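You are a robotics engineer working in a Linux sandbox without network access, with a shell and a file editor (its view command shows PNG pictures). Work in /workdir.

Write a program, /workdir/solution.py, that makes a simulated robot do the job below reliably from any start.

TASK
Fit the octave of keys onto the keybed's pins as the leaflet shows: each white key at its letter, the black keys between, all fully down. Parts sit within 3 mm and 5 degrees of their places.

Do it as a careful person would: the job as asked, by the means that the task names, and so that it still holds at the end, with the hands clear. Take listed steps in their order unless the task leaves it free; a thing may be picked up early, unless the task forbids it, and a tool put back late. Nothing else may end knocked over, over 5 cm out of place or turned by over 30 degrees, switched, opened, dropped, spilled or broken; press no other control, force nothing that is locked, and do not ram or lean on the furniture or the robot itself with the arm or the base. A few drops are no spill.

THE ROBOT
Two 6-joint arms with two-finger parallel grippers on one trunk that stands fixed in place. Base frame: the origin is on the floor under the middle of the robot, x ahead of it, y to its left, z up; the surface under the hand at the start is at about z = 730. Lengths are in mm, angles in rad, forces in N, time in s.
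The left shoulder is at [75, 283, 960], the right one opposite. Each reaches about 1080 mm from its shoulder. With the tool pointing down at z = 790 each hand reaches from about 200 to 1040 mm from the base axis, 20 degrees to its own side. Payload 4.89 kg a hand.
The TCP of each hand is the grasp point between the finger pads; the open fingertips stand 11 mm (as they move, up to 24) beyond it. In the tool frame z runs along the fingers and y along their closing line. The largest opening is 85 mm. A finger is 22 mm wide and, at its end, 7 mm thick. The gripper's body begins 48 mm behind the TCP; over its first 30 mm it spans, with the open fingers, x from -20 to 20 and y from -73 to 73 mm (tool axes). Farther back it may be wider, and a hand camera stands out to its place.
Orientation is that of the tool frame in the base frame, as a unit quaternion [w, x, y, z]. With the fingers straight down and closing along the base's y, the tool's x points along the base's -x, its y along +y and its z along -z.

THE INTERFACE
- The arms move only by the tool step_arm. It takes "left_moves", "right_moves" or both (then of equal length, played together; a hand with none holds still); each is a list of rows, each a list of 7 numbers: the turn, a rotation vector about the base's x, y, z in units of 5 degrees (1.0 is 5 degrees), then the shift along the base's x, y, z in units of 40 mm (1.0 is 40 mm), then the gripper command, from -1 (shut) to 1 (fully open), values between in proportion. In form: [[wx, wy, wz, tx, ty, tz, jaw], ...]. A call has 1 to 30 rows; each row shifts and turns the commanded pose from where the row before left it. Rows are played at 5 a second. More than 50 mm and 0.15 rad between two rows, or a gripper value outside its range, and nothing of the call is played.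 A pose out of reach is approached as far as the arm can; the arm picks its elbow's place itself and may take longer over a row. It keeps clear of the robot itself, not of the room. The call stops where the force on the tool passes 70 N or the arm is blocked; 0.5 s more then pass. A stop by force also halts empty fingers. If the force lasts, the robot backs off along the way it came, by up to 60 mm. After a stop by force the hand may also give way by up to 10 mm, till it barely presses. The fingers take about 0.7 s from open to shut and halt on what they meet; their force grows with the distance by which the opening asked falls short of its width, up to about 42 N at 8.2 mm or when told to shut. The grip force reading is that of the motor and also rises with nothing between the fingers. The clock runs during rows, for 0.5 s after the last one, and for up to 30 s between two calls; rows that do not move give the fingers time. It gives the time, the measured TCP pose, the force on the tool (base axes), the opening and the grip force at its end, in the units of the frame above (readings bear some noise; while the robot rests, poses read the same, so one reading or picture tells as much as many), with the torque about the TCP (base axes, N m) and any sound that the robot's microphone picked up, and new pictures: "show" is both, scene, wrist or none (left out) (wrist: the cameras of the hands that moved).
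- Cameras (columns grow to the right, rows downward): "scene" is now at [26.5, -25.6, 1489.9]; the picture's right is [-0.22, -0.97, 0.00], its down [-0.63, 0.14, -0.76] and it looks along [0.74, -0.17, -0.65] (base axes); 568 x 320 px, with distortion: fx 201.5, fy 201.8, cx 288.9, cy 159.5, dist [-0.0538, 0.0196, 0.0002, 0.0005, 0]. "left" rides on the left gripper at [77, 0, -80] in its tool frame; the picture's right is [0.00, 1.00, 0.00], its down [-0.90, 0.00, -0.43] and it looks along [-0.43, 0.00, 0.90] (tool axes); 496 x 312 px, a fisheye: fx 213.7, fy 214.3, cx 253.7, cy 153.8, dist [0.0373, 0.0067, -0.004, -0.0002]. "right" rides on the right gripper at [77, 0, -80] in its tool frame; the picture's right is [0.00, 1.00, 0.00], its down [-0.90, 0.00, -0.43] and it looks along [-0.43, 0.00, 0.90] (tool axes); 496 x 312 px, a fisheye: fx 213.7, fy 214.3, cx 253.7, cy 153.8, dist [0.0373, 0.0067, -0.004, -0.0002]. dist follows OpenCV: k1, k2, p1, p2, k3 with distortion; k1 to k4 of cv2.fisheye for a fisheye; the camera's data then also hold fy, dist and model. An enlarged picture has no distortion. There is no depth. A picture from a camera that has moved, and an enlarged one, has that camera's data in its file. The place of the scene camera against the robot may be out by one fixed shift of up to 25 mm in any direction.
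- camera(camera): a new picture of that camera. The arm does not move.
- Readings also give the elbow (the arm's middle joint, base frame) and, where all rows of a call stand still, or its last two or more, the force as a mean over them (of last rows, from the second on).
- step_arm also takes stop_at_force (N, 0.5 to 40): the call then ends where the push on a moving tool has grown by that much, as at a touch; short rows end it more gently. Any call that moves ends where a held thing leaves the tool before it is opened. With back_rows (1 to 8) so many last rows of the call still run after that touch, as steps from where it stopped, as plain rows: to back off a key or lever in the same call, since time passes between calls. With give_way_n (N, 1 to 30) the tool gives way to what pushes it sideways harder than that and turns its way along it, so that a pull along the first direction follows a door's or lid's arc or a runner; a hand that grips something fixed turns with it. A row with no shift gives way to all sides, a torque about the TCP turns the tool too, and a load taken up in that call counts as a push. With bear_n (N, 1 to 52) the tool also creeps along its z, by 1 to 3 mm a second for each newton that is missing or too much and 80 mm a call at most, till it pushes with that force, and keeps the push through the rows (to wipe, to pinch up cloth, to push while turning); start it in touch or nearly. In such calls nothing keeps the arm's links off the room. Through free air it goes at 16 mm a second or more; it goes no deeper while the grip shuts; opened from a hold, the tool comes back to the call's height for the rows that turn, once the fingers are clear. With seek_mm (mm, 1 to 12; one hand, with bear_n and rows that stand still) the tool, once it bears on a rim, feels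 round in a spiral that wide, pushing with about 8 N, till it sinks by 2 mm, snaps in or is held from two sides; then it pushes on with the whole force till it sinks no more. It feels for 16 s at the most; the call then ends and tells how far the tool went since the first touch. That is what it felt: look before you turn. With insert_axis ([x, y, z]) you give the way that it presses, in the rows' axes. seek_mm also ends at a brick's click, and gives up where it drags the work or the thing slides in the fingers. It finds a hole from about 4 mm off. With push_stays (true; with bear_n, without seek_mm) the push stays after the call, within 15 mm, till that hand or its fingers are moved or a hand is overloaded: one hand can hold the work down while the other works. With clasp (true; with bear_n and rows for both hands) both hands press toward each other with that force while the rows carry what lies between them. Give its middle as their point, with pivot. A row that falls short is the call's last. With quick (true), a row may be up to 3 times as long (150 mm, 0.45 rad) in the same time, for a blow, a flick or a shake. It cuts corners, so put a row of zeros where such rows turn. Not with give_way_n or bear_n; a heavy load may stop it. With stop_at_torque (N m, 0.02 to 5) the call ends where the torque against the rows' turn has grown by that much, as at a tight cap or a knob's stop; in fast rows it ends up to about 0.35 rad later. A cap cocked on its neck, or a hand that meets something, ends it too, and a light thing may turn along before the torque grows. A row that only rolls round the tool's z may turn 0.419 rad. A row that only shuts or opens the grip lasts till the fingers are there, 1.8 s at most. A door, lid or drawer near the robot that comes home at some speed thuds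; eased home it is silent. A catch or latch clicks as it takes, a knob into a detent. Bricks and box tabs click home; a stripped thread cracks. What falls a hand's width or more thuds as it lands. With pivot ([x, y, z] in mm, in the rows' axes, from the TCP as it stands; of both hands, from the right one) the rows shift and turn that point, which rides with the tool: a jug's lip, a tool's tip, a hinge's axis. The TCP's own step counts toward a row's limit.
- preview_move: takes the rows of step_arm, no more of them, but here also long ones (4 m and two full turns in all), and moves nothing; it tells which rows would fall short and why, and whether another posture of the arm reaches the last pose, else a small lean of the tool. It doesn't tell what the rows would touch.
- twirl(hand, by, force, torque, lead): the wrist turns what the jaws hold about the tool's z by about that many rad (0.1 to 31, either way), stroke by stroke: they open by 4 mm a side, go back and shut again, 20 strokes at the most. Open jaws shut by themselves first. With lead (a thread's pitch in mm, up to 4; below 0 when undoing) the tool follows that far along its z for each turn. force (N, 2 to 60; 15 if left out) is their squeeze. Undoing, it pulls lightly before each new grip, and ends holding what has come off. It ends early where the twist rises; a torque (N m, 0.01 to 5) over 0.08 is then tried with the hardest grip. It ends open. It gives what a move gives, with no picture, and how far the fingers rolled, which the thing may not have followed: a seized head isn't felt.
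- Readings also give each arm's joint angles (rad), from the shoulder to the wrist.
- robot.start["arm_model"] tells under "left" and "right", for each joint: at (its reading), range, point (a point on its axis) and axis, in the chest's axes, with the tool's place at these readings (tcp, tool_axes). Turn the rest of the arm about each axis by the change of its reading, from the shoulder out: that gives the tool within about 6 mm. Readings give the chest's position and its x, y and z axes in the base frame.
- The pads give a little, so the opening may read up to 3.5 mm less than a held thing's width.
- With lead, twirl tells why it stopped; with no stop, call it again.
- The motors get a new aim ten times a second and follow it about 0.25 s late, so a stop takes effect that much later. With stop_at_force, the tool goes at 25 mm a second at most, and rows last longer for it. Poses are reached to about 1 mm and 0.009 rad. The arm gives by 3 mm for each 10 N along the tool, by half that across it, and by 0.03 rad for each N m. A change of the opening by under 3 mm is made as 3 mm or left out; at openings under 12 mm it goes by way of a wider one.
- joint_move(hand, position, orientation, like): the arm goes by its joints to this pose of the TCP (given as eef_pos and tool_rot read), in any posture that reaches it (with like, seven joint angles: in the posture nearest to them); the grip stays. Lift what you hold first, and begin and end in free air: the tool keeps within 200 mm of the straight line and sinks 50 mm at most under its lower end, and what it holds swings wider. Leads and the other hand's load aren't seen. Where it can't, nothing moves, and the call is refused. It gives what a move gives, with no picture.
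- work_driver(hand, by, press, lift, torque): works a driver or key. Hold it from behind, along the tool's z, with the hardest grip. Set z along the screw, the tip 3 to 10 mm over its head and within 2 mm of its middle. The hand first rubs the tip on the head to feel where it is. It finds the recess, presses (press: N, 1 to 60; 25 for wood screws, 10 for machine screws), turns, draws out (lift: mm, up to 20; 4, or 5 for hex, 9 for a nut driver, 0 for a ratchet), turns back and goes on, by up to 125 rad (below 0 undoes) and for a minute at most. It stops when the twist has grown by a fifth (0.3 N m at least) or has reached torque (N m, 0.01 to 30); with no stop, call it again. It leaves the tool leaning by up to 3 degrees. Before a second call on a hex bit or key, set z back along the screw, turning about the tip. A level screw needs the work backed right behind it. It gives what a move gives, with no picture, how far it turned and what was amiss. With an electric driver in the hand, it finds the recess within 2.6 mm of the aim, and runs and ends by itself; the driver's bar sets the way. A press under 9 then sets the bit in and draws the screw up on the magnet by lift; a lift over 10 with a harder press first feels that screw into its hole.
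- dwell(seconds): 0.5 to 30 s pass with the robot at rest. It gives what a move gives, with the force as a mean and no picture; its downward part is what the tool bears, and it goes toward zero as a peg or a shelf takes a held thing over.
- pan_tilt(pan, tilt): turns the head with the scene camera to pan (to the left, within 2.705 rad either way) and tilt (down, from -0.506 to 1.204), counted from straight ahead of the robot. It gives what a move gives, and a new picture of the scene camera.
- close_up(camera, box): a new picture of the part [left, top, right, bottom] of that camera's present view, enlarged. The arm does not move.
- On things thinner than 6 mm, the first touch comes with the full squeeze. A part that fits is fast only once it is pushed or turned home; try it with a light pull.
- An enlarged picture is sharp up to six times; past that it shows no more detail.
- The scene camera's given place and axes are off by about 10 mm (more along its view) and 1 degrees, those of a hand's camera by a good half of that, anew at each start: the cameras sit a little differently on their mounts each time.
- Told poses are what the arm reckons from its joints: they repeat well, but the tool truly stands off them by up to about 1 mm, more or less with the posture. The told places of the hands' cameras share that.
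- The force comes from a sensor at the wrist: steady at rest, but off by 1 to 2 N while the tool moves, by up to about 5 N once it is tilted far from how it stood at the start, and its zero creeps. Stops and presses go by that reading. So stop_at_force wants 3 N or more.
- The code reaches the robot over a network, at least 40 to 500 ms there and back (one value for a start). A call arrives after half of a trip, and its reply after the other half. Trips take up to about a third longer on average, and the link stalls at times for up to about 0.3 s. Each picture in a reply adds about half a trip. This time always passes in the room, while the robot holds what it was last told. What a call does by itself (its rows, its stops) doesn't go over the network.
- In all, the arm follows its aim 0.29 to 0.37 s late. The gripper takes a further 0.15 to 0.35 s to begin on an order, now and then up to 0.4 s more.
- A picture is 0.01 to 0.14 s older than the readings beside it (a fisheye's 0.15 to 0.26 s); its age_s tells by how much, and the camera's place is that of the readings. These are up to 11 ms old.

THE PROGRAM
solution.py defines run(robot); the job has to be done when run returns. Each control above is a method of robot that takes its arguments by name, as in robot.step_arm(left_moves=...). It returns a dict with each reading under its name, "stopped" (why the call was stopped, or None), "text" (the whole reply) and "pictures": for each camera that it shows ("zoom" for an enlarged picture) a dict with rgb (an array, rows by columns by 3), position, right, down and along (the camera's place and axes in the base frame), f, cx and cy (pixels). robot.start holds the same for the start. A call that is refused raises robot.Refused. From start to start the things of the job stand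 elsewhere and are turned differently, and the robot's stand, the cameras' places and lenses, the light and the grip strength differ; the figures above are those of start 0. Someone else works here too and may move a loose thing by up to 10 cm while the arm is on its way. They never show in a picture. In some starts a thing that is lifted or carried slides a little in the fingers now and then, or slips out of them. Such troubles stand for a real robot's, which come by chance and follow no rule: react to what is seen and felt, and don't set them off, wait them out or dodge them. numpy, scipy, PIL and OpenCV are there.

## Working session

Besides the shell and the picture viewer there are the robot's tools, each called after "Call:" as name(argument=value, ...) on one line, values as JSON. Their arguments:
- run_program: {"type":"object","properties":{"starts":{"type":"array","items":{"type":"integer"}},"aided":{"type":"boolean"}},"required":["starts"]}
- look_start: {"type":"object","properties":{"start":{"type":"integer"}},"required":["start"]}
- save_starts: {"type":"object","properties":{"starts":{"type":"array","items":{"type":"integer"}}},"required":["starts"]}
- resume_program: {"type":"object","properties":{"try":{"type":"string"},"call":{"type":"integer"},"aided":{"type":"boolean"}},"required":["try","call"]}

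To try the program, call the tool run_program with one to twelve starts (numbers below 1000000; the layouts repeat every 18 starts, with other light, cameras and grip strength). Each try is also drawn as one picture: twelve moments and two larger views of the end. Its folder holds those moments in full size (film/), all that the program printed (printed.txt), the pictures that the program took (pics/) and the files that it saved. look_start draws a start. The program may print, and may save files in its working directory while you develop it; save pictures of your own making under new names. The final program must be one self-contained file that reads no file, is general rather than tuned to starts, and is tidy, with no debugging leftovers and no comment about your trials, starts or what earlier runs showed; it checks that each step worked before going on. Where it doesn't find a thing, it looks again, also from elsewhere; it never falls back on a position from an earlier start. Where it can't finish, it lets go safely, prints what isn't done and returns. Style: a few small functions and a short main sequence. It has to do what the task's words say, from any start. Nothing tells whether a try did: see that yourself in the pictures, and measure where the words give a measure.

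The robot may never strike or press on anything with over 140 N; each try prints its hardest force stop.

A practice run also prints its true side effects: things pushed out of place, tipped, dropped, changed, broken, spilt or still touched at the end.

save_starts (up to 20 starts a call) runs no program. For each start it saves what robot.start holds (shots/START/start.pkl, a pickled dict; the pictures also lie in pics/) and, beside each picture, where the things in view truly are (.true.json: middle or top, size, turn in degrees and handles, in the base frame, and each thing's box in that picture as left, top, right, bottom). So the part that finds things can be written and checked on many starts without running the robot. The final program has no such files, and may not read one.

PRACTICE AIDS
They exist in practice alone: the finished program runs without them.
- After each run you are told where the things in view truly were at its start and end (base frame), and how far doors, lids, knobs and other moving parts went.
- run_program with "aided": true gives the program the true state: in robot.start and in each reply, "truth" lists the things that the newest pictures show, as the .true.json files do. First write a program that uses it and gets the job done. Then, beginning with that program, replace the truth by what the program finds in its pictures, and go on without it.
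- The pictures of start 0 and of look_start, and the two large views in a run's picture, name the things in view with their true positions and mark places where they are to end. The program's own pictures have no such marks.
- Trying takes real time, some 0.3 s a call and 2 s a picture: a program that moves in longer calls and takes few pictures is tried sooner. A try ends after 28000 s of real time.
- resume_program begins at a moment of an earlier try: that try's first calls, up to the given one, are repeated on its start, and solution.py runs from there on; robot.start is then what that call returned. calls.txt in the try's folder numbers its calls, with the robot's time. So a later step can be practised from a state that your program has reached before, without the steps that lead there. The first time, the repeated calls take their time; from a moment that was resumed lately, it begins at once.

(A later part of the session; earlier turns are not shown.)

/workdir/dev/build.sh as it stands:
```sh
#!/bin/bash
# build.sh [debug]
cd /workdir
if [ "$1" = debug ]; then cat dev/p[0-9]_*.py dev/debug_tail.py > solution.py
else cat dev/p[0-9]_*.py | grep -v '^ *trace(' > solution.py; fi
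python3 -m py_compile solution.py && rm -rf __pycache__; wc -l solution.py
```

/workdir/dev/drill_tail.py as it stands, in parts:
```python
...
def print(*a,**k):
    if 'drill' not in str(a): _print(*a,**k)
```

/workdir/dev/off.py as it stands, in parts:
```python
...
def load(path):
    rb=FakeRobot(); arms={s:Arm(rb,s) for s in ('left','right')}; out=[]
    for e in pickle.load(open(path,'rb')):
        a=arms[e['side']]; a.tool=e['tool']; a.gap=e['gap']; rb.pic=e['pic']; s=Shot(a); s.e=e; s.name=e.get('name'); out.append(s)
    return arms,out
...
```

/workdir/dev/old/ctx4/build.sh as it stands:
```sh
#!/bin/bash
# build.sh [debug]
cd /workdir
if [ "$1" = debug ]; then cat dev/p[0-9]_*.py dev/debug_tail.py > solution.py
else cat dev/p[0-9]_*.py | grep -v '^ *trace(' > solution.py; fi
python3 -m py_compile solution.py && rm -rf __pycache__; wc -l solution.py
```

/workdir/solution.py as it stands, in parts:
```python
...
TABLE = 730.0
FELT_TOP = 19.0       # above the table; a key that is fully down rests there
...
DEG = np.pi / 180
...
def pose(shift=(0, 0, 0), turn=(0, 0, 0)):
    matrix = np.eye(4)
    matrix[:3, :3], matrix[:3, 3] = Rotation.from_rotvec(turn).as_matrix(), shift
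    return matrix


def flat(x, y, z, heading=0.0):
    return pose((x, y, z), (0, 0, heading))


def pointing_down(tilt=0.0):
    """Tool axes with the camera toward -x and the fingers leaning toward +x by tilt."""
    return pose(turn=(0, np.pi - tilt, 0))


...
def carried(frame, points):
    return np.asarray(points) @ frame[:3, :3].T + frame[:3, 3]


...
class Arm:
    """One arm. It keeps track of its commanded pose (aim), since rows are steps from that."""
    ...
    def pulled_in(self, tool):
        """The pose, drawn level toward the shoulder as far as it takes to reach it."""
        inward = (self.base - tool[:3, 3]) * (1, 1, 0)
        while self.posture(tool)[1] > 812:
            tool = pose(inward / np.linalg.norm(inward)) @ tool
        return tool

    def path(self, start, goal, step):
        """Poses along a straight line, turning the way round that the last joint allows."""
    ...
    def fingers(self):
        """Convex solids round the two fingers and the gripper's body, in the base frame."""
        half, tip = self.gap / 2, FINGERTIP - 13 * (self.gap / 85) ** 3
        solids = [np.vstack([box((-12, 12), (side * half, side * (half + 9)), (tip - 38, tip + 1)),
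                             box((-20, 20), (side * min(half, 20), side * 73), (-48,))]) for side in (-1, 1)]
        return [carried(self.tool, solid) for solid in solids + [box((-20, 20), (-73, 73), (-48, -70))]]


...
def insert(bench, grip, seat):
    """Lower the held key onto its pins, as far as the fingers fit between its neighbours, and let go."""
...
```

```bash
cd /workdir; cat dev/debug_tail.py; ls runs
```

```text
import pickle
def upper_face(place): return max(range(4), key=lambda face: (place @ rolled(face))[2, 2])
LOG=[]; _shot=Shot.__init__; _run=run
class _Spy:
    def __init__(s,r): s._r=r; s.start=r.start; s.Refused=r.Refused; s.clock=0
    def close_up(s,**k):
        out=s._r.close_up(**k); s.truth=out.get('truth'); s.pic=out['pictures']['zoom']; return out
    def step_arm(s,**k):
        out=s._r.step_arm(**k); s.clock=out.get('clock',0); s.last=out
        if out['stopped'] and 'stop_at_force' not in k: print('   STOPPED',out['stopped'])
        if out.get('sound') or out.get('sounds'): print('   SOUND',out.get('sound'),out.get('sounds'))
        return out
    def __getattr__(s,n): return getattr(s._r,n)
def _init(self,arm,*a,**k):
    _shot(self,arm,*a,**k); self.e=dict(name='look',side=arm.side,tool=arm.tool.copy(),gap=arm.gap,pic=arm.robot.pic,mount=arm.mount.copy(),clock=arm.robot.clock,truth=arm.robot.truth); LOG.append(self.e); self.i=len(LOG)-1
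Shot.__init__=_init
def _fmt(v):
    if isinstance(v,(float,np.floating)): return '%.2f'%v
    if isinstance(v,np.ndarray): return '['+' '.join('%.1f'%x for x in v.ravel())+']'
    return str(v)
def trace(name,shot=None,**k):
    if shot is not None: shot.e.update(k,name=name)
    k=dict(k); k.pop('known',0)
    if k.get('place') is not None: P=k['place']; k['place']=np.r_[P[:3,3],heading_of(P@rolled(upper_face(P)))/DEG,upper_face(P),np.degrees(np.arccos((P@rolled(upper_face(P)))[2,2]))]
    if 'prior' in k: k['seen']=departure(k.pop('prior'),k['seen'])
    if 'bed0' in k: k['bed']=departure(k.pop('bed0'),k['bed'])
    open('trace.txt','a').write('%4.0f %s%s %s\n'%(SPY.clock,name,'' if shot is None else '#%d'%shot.i,' '.join('%s=%s'%(a,_fmt(b)) for a,b in k.items())))
def run(robot):
    global SPY
    SPY=_Spy(robot)
    try: _run(SPY)
    except SystemExit: print('gave up')
    finally: pickle.dump(LOG,open('log.pkl','wb'))
002_start0
003_start0
004_start0
005_start0
006_start0
007_start0
008_start19
008_start20
008_start21
008_start22
008_start24
008_start25
008_start26
008_start29
008_start30
008_start31
008_start34
008_start35
009_start0
010_start0
010_start1
010_start2
010_start3
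010_start4
010_start5
011_start6
012_start10
012_start7
012_start8
012_start9
013_start8
014_start11
014_start12
015_start11
015_start12
015_start13
015_start14
016_start13
017_start51
017_start52
017_start53
017_start54
017_start55
017_start56
017_start57
017_start58
017_start61
017_start62
017_start63
017_start64
```

```bash
cd /workdir; cat dev/truth.py; ls shots; python3 - <<'E'
import json,glob
for s in sorted(glob.glob('shots/*'), key=lambda p:int(p.split('/')[-1])):
    seen={}
    for f in glob.glob(s+'/pics/*.true.json'):
        d=json.load(open(f))
        things=d if isinstance(d,list) else d.get('things',d)
        for t in things:
            seen[t['name']]=t
    print(s)
    for n,t in seen.items():
        if 'key' in n and 'keybed' not in n: continue
        print('   ',{k:v for k,v in t.items() if k not in('box','handles')})
    if int(s.split('/')[-1])>2: break
E
```

```text
import json,numpy as np
def layout(s):
    seen={}
    for c in ['scene','left','right']:
        for t in json.load(open(f'/workdir/shots/{s%18}/pics/000_{c}.true.json'))['things']:
            if 'key' in t['name'] and 'size' in t and 'leaflet' not in t['name']:
                n={'keybed':'bed','low c piano key':'C','high c piano key':'c','black piano key':'#'}.get(t['name']) or t['name'][6].upper()
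                seen[(n,tuple(t['centre']))]=(n,t['centre'][0],t['centre'][1],np.radians(t['yaw']+90))
    return list(seen.values())
0
1
10
11
12
13
14
15
16
17
2
3
4
5
6
7
8
9
shots/0
    {'name': 'keybed', 'centre': [807.0, 118.0, 746.0], 'size': [215.0, 178.0, 32.0], 'yaw': -106.0, 'tilt': 0, 'foot_top_z': [730.0, 762.0]}
    {'name': 'green jack plug', 'centre': [654.0, -380.0, 737.0], 'size': [14.0, 14.0, 72.0], 'yaw': -90.0, 'tilt': 90, 'foot_top_z': [730.0, 744.0]}
shots/1
    {'name': 'keybed', 'centre': [788.0, 69.0, 746.0], 'size': [215.0, 178.0, 32.0], 'yaw': -82.0, 'tilt': 0, 'foot_top_z': [730.0, 762.0]}
    {'name': 'green patchbay lead', 'centre': [532.0, -410.0, 733.0], 'corners': [[461.0, -391.0, 732.0], [461.0, -423.0, 732.0], [620.0, -430.0, 737.0], [620.0, -390.0, 737.0]], 'top_z': 737.0}
    {'name': 'green jack plug', 'centre': [654.0, -390.0, 737.0], 'size': [14.0, 14.0, 72.0], 'yaw': -90.0, 'tilt': 90, 'foot_top_z': [730.0, 744.0]}
shots/2
    {'name': 'keybed', 'centre': [840.0, 63.0, 746.0], 'size': [215.0, 178.0, 32.0], 'yaw': -81.0, 'tilt': 0, 'foot_top_z': [730.0, 762.0]}
    {'name': 'green jack plug', 'centre': [654.0, -430.0, 737.0], 'size': [14.0, 14.0, 72.0], 'yaw': -90.0, 'tilt': 90, 'foot_top_z': [730.0, 744.0]}
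shots/3
    {'name': 'keybed', 'centre': [791.0, 83.0, 746.0], 'size': [215.0, 178.0, 32.0], 'yaw': 90.0, 'tilt': 0, 'foot_top_z': [730.0, 762.0]}
    {'name': 'envelope module', 'centre': [758.0, 475.0, 753.0], 'size': [50.0, 128.0, 47.0], 'yaw': -89.0, 'tilt': 0, 'foot_top_z': [730.0, 777.0]}
    {'name': 'green jack plug', 'centre': [654.0, -390.0, 737.0], 'size': [14.0, 14.0, 72.0], 'yaw': -90.0, 'tilt': 90, 'foot_top_z': [730.0, 744.0]}
```

```bash
cd /workdir; python3 - <<'E'
import json,glob
for s in range(18):
    seen={}
    for f in glob.glob(f'shots/{s}/pics/*.true.json'):
        d=json.load(open(f))
        for t in d['things']:
            seen[t['name'],tuple(t.get('centre',()))]=t
    print(s)
    for (n,_),t in seen.items():
        if 'piano key' in n: continue
        if s<3 or 'keybed' in n or 'leaflet' in n: print('   ',n, t.get('centre'), t.get('size'), t.get('yaw'), t.get('tilt'), t.get('foot_top_z'), t.get('corners'))
E
ls runs/017_start63 runs/017_start63/film
```

```text
0
    keybed [807.0, 118.0, 746.0] [215.0, 178.0, 32.0] -106.0 0 [730.0, 762.0] None
    green jack plug [654.0, -340.0, 737.0] [14.0, 14.0, 72.0] -90.0 90 [730.0, 744.0] None
    green jack plug [654.0, -380.0, 737.0] [14.0, 14.0, 72.0] -90.0 90 [730.0, 744.0] None
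1
    keybed [788.0, 69.0, 746.0] [215.0, 178.0, 32.0] -82.0 0 [730.0, 762.0] None
    green patchbay lead [532.0, -410.0, 733.0] None None None None [[461.0, -391.0, 732.0], [461.0, -423.0, 732.0], [620.0, -430.0, 737.0], [620.0, -390.0, 737.0]]
    green jack plug [654.0, -390.0, 737.0] [14.0, 14.0, 72.0] -90.0 90 [730.0, 744.0] None
2
    keybed [840.0, 63.0, 746.0] [215.0, 178.0, 32.0] -81.0 0 [730.0, 762.0] None
    green jack plug [654.0, -390.0, 737.0] [14.0, 14.0, 72.0] -90.0 90 [730.0, 744.0] None
    green jack plug [654.0, -430.0, 737.0] [14.0, 14.0, 72.0] -90.0 90 [730.0, 744.0] None
3
    keybed [791.0, 83.0, 746.0] [215.0, 178.0, 32.0] 90.0 0 [730.0, 762.0] None
4
    keybed [873.0, 66.0, 746.0] [215.0, 178.0, 32.0] -94.0 0 [730.0, 762.0] None
5
    keybed [812.0, 70.0, 746.0] [215.0, 178.0, 32.0] -90.0 0 [730.0, 762.0] None
6
    keybed [787.0, 30.0, 746.0] [215.0, 178.0, 32.0] -2.0 0 [730.0, 762.0] None
7
    keybed [796.0, 84.0, 746.0] [215.0, 178.0, 32.0] -90.0 0 [730.0, 762.0] None
8
    keybed [780.0, 66.0, 746.0] [215.0, 178.0, 32.0] -85.0 0 [730.0, 762.0] None
9
    keybed [819.0, 70.0, 746.0] [215.0, 178.0, 32.0] -94.0 0 [730.0, 762.0] None
10
    keybed [763.0, 67.0, 746.0] [215.0, 178.0, 32.0] 23.0 0 [730.0, 762.0] None
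11
    keybed [786.0, 90.0, 746.0] [215.0, 178.0, 32.0] 170.0 0 [730.0, 762.0] None
12
    keybed [813.0, 173.0, 746.0] [215.0, 178.0, 32.0] 84.0 0 [730.0, 762.0] None
13
    keybed [819.0, 77.0, 746.0] [215.0, 178.0, 32.0] -87.0 0 [730.0, 762.0] None
14
    keybed [782.0, 52.0, 746.0] [215.0, 178.0, 32.0] 9.0 0 [730.0, 762.0] None
15
    keybed [814.0, 76.0, 746.0] [215.0, 178.0, 32.0] -92.0 0 [730.0, 762.0] None
16
    keybed [867.0, 69.0, 746.0] [215.0, 178.0, 32.0] -78.0 0 [730.0, 762.0] None
17
    keybed [759.0, 165.0, 746.0] [215.0, 178.0, 32.0] -156.0 0 [730.0, 762.0] None
runs/017_start63:
calls.txt
film
film.png
log.pkl
pics
printed.txt
solution.py
trace.txt

runs/017_start63/film:
00_0s.png
01_32s.png
02_77s.png
03_109s.png
04_168s.png
05_222s.png
06_342s.png
07_443s.png
08_616s.png
09_761s.png
10_988s.png
11_1074s.png
```

```bash
cd /workdir; dev/build.sh; cat > /tmp/lk.py <<'E'
import sys; sys.path.insert(0,'/workdir')
from solution import *
class R: start={s+k:v for s in('left','right') for k,v in (('_tool_rot',[0,0,1,0]),('_eef_pos',[500,0,1000]),('_finger_gap',85))}
arms=[Arm(R,s) for s in('left','right')]
def look(x,y,distance=290,heading=0,tilt=10):
    arm=arms[int(y<0)]
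    target=np.array([x,y,TABLE+FELT_TOP]); tool=flat(*target,heading)@pointing_down(tilt*DEG)
    tool=pose(target-carried(tool@arm.mount,(0,-.15*distance,distance)))@tool
    t=arm.pulled_in(tool); arm.tool=t
    pts=np.vstack(arm.fingers()+[(t@arm.mount)[None,:3,3]])
    i=pts[:,0].argmax()
    return pts[i].round(), pts[:,2].min().round(), np.linalg.norm((t-tool)[:3,3]).round()
for x in (900,970,1020):
  for y in (-320,-60,70,200,460):
    print(x,y,[ (d,h,*look(x,y,d,h*DEG)) for d,h in ((260,65),(260,-65),(200,80),(200,-80))])
E
python3 /tmp/lk.py | sed 's/array//g; s/np.float64//g'
```

```text
1113 solution.py
900 -320 [(260, 65, ([ 959., -367.,  969.]), (904.0), (0.0)), (260, -65, ([ 959., -273.,  969.]), (904.0), (0.0)), (200, 80, ([ 974., -323.,  915.]), (850.0), (0.0)), (200, -80, ([ 974., -317.,  915.]), (850.0), (0.0))]
900 -60 [(260, 65, ([ 959., -107.,  969.]), (904.0), (0.0)), (260, -65, ([943., -20., 969.]), (904.0), (17.0)), (200, 80, ([974., -63., 915.]), (850.0), (0.0)), (200, -80, ([959., -63., 915.]), (850.0), (16.0))]
900 70 [(260, 65, ([948.,  28., 969.]), (904.0), (12.0)), (260, -65, ([959., 117., 969.]), (904.0), (0.0)), (200, 80, ([962.,  71., 915.]), (850.0), (12.0)), (200, -80, ([974.,  73., 915.]), (850.0), (0.0))]
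900 200 [(260, 65, ([959., 153., 969.]), (904.0), (0.0)), (260, -65, ([959., 247., 969.]), (904.0), (0.0)), (200, 80, ([974., 197., 915.]), (850.0), (0.0)), (200, -80, ([974., 203., 915.]), (850.0), (0.0))]
900 460 [(260, 65, ([959., 413., 969.]), (904.0), (0.0)), (260, -65, ([959., 507., 969.]), (904.0), (0.0)), (200, 80, ([974., 457., 915.]), (850.0), (0.0)), (200, -80, ([974., 463., 915.]), (850.0), (0.0))]
970 -320 [(260, 65, ([1029., -367.,  969.]), (904.0), (0.0)), (260, -65, ([1029., -273.,  969.]), (904.0), (0.0)), (200, 80, ([1044., -323.,  915.]), (850.0), (0.0)), (200, -80, ([1040., -317.,  915.]), (850.0), (4.0))]
970 -60 [(260, 65, ([1001., -117.,  969.]), (904.0), (29.0)), (260, -65, ([956., -44., 969.]), (904.0), (79.0)), (200, 80, ([1000.,  -80.,  915.]), (850.0), (47.0)), (200, -80, ([969., -86., 915.]), (850.0), (80.0))]
970 70 [(260, 65, ([959.,  52., 969.]), (904.0), (75.0)), (260, -65, ([1004.,  126.,  969.]), (904.0), (26.0)), (200, 80, ([973.,  94., 915.]), (850.0), (76.0)), (200, -80, ([1003.,   89.,  915.]), (850.0), (43.0))]
970 200 [(260, 65, ([1004.,  160.,  969.]), (904.0), (26.0)), (260, -65, ([1029.,  247.,  969.]), (904.0), (0.0)), (200, 80, ([1013.,  204.,  915.]), (850.0), (31.0)), (200, -80, ([1034.,  206.,  915.]), (850.0), (10.0))]
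970 460 [(260, 65, ([1029.,  413.,  969.]), (904.0), (0.0)), (260, -65, ([1029.,  507.,  969.]), (904.0), (0.0)), (200, 80, ([1044.,  457.,  915.]), (850.0), (0.0)), (200, -80, ([1044.,  463.,  915.]), (850.0), (0.0))]
1020 -320 [(260, 65, ([1047., -370.,  969.]), (904.0), (32.0)), (260, -65, ([1034., -279.,  969.]), (904.0), (45.0)), (200, 80, ([1049., -328.,  915.]), (850.0), (45.0)), (200, -80, ([1040., -322.,  915.]), (850.0), (54.0))]
1020 -60 [(260, 65, ([1007., -132.,  969.]), (904.0), (76.0)), (260, -65, ([964., -60., 969.]), (904.0), (124.0)), (200, 80, ([1005.,  -96.,  915.]), (850.0), (94.0)), (200, -80, ([ 976., -101.,  915.]), (850.0), (126.0))]
1020 70 [(260, 65, ([967.,  67., 969.]), (904.0), (120.0)), (260, -65, ([1009.,  141.,  969.]), (904.0), (73.0)), (200, 80, ([979., 109., 915.]), (850.0), (122.0)), (200, -80, ([1008.,  104.,  915.]), (850.0), (91.0))]
1020 200 [(260, 65, ([1007.,  172.,  969.]), (904.0), (74.0)), (260, -65, ([1035.,  256.,  969.]), (904.0), (44.0)), (200, 80, ([1017.,  215.,  915.]), (850.0), (79.0)), (200, -80, ([1036.,  216.,  915.]), (850.0), (59.0))]
1020 460 [(260, 65, ([1048.,  412.,  969.]), (904.0), (31.0)), (260, -65, ([1041.,  504.,  969.]), (904.0), (38.0)), (200, 80, ([1051.,  455.,  915.]), (850.0), (43.0)), (200, -80, ([1047.,  461.,  915.]), (850.0), (47.0))]
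```

View /workdir/runs/017_start63/film/11_1074s.png

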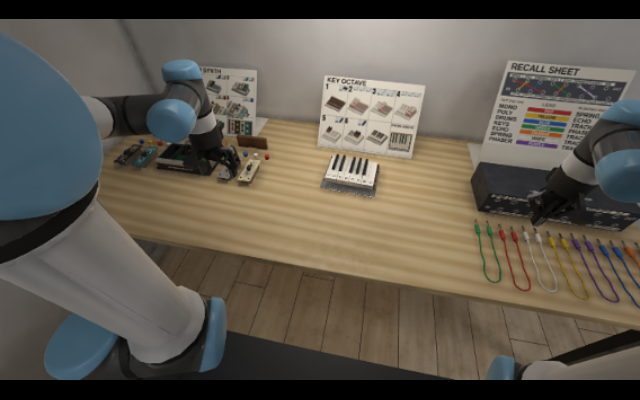

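View /workdir/start0/pics/000_scene.png

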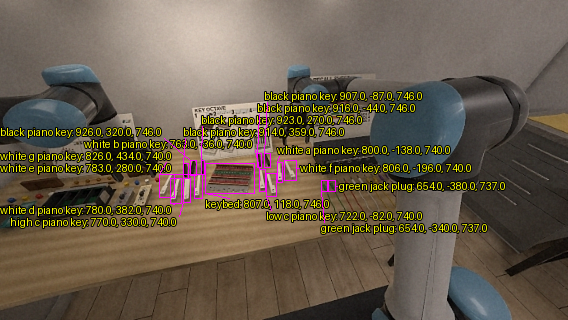

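```bash
cd /workdir; mkdir -p dev/old/ctx5 && cp dev/p[0-9]_*.py dev/old/ctx5/ && cp solution.py dev/old/ctx5/built.py; awk 'length>120{print FILENAME":"FNR": "length}' dev/p[0-9]_*.py | grep -v xxxx | wc -l; awk 'length>120 && !/^ *trace\(/{print FILENAME":"FNR": "$0}' dev/p[0-9]_*.py; python3 -m pyflakes --version; python3 -m pycodestyle --version; python3 -m black --version; python3 --version
```

```text
39
dev/p1_geo.py:84: NOMINAL_MOUNT = pose((77.2, 0, -80), (0, 0, np.pi / 2)) @ pose(turn=(-25.5 * DEG, 0, 0))   # hand camera in the tool frame
dev/p1_geo.py:87: RAILS = [box((x - 10.8, x + 10.8), (-103.5, 103.5), (7, 17)) for x in (-38, 5, 62)] + [box((77.7, 86), (-103.5, 103.5), (7, 31))]
dev/p1_geo.py:110:                              ("G", (-4.9, 7.35)), ("A", (-7.35, 4.9)), ("B", (-11.15, 2.4)), ("C (high)", (-11.15, 11.15)))]
dev/p1_geo.py:111: BLACK = Key("black", "black", [np.vstack([box((-43.5, 43.5), (-5.6, 5.6), (0, 20)), box((-36.5, 43.5), (-4.6, 4.6), (31.5,))])], 10.0)
dev/p1_geo.py:124: SEATS += [Seat(note + " sharp", BLACK, pose((33.5, y, FELT_TOP))) for note, y in zip("CDFGA", (72.95, 44.55, 2.55, -23.5, -49.55))]
dev/p3_vis.py:97:         points = solid[i] + np.linspace(2 / length, 1 - 2 / length, int(3 + length / 9))[:, None] * (solid[j] - solid[i])
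dev/p3_vis.py:119:         self.along = unit(np.subtract(*(shot.pixels(carried(frame, self.points + k * rows[shown, 3:6])) for k in (1, 0))))
dev/p3_vis.py:124:         self.weights = np.interp(self.outward @ frame[2, :3], (-0.7, 0, 0.5), (0.4, 0.6, 1))   # edges low down lie in shadow
dev/p3_vis.py:130:         seen = np.tensordot(np.float32(inverse(self.shot.camera()) @ frames)[:, :3], np.float32(np.c_[self.points, np.ones(len(self.points))]), (2, 1))
dev/p3_vis.py:131:         columns, rows = (np.clip(self.shot.f * seen[:, k] / seen[:, 2] + self.shot.middle[k] + 0.5, 0, len(edges) - 1).astype(int) for k in (0, 1))
dev/p3_vis.py:144:         slope = np.nan_to_num(np.sqrt((gaussian_filter1d(profiles, 1.2, order=1, mode="nearest") ** 2).mean(0))) * 16 / span
dev/p3_vis.py:208:         weighted = slopes * np.concatenate([outline.weights for outline in outlines]) / (1 + (miss / softness) ** 2) ** 2
dev/p3_vis.py:209:         values = values - np.linalg.solve(weighted @ slopes.T + np.diag(stiffness), weighted @ miss + stiffness * values)
dev/p3_vis.py:232:         patch = cv2.fillConvexPoly(np.zeros((size, size), np.uint8), cv2.convexHull(np.int32(corners * 16)), 255, cv2.LINE_AA, 4)
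dev/p3_vis.py:245:     scores = np.array([np.min([cv2.filter2D(view, -1, pattern(test, grain, radius, heading), borderType=cv2.BORDER_CONSTANT)
dev/p4_find.py:8: IN_HAND = [(0.7, 0.5, 0.7, 0.2, 0.4, 0.4), (3, 0.5, 1, 0.2, 0.7, 0.4), (10, 0.5, 3, 0.2, 6, 0.4)]   # as gripped, slid a little, slid far
dev/p4_find.py:19:     tests = [[(1, patch(xs, (-4, 4))), (-0.5, patch(xs, (18, 23))), (-0.5, patch(xs, (-18, -23)))] for xs in zip(cuts, cuts[1:])]
dev/p4_find.py:59:     for colour, height, least, tests in (("white", WHITE_HEIGHT, 0.1, bar_tests(136, 73)), ("black", 16, 0.4, bar_tests(80, 56))):
dev/p4_find.py:64:                     side_on = abs(unit((inverse(place) @ shot.camera())[:3, 3])[1]) > 0.2   # shows a black key's sloping front
dev/p4_find.py:115:     coloured = [np.where(shot.clear_of(()), tone > (0.45 if key is BLACK else 0), 0.8) for shot, tone in zip(shots, tones)]
dev/p4_find.py:117:         turns = np.c_[draw.uniform(-22, 22, count) + roll, draw.normal(0, 7, count), draw.uniform(-10, 10, count) + heading]
dev/p4_find.py:127:         support = np.mean([Outline(shot, typical, key.solids).support(frames[kept], 3) for shot in shots], 0) * share[kept] ** 3
dev/p4_find.py:146:         support = np.mean([Outline(shot, place, key.solids).support(place[None], 0.6) for shot in shots])   # grain gives none
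dev/p4_find.py:171:     (place, agrees), (_, turned) = (fitted(shots, seated @ flat(0, 0, 0, flip), key.solids, ON_PINS, cover, np.mean) for flip in (0, np.pi))
dev/p5_bench.py:57:         return [*carried(self.bed, [PLATE, *RAILS, *FELTS])] + [solid for key, at in keys if at is not without for solid in key.at(at)]
dev/p5_bench.py:145:     seek_standing(bench, [(x, middle + side * y) for side in (-1, 1) for y, x in ((190, 730), (190, 890), (330, 890), (330, 730))])
dev/p6_job.py:14:         section = next(solid for solid in key.at(rolled(-face)) if solid[:, 0].min() < x - 10 and x + 10 < solid[:, 0].max())
dev/p6_job.py:20:         self.tool = self.meant = rolled(face) @ tips @ flat(0, 0, 0, flip) @ pointing_down(tilt) @ pose((0, 0, -FINGERTIP))
dev/p6_job.py:51:     return min([points[:, 2].min() - TABLE + 2] + [(points @ planes[:, :3].T + planes[:, 3]).max(1).min() for planes in obstacles])
dev/p6_job.py:62:     return 40 * max(ENOUGH_ROOM - room, 0) + 60 * sum(np.linalg.norm(fingertips(tool) - tips) < 6 for tips in bench.balked)
dev/p6_job.py:70:     """The handiest grip on a key, if possible one that takes it to its seat, and the room that it leaves the fingers."""
dev/p6_job.py:72:     for arm, face, x, flip, tilt, play in product(bench.arms, upper_faces(place), grip_places(key), (0, np.pi), range(-25, 26, 5), (5, 3)):
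dev/p6_job.py:78:             options.append((effort + hindrance(bench, tool, room) + abs(tilt) + abs(x) / 4 + flip - 3 * play, grip, room))
dev/p6_job.py:95:             options.append((strain(arm, tools[0]) + hindrance(bench, tools[0], room) + 10 * max(6 - run_out, 0) + 2 * lift, arm, tools))
dev/p6_job.py:148:         meeting = flat(FREE_ROW, 0, TABLE + CARRY + 20, heading * DEG) @ rolled(0.5 if grip.face == 3 else -(grip.face + face) / 2)
Python 3.13.15
python3.13: No module named pyflakes
python3.13: No module named pycodestyle
python3.13: No module named black
```

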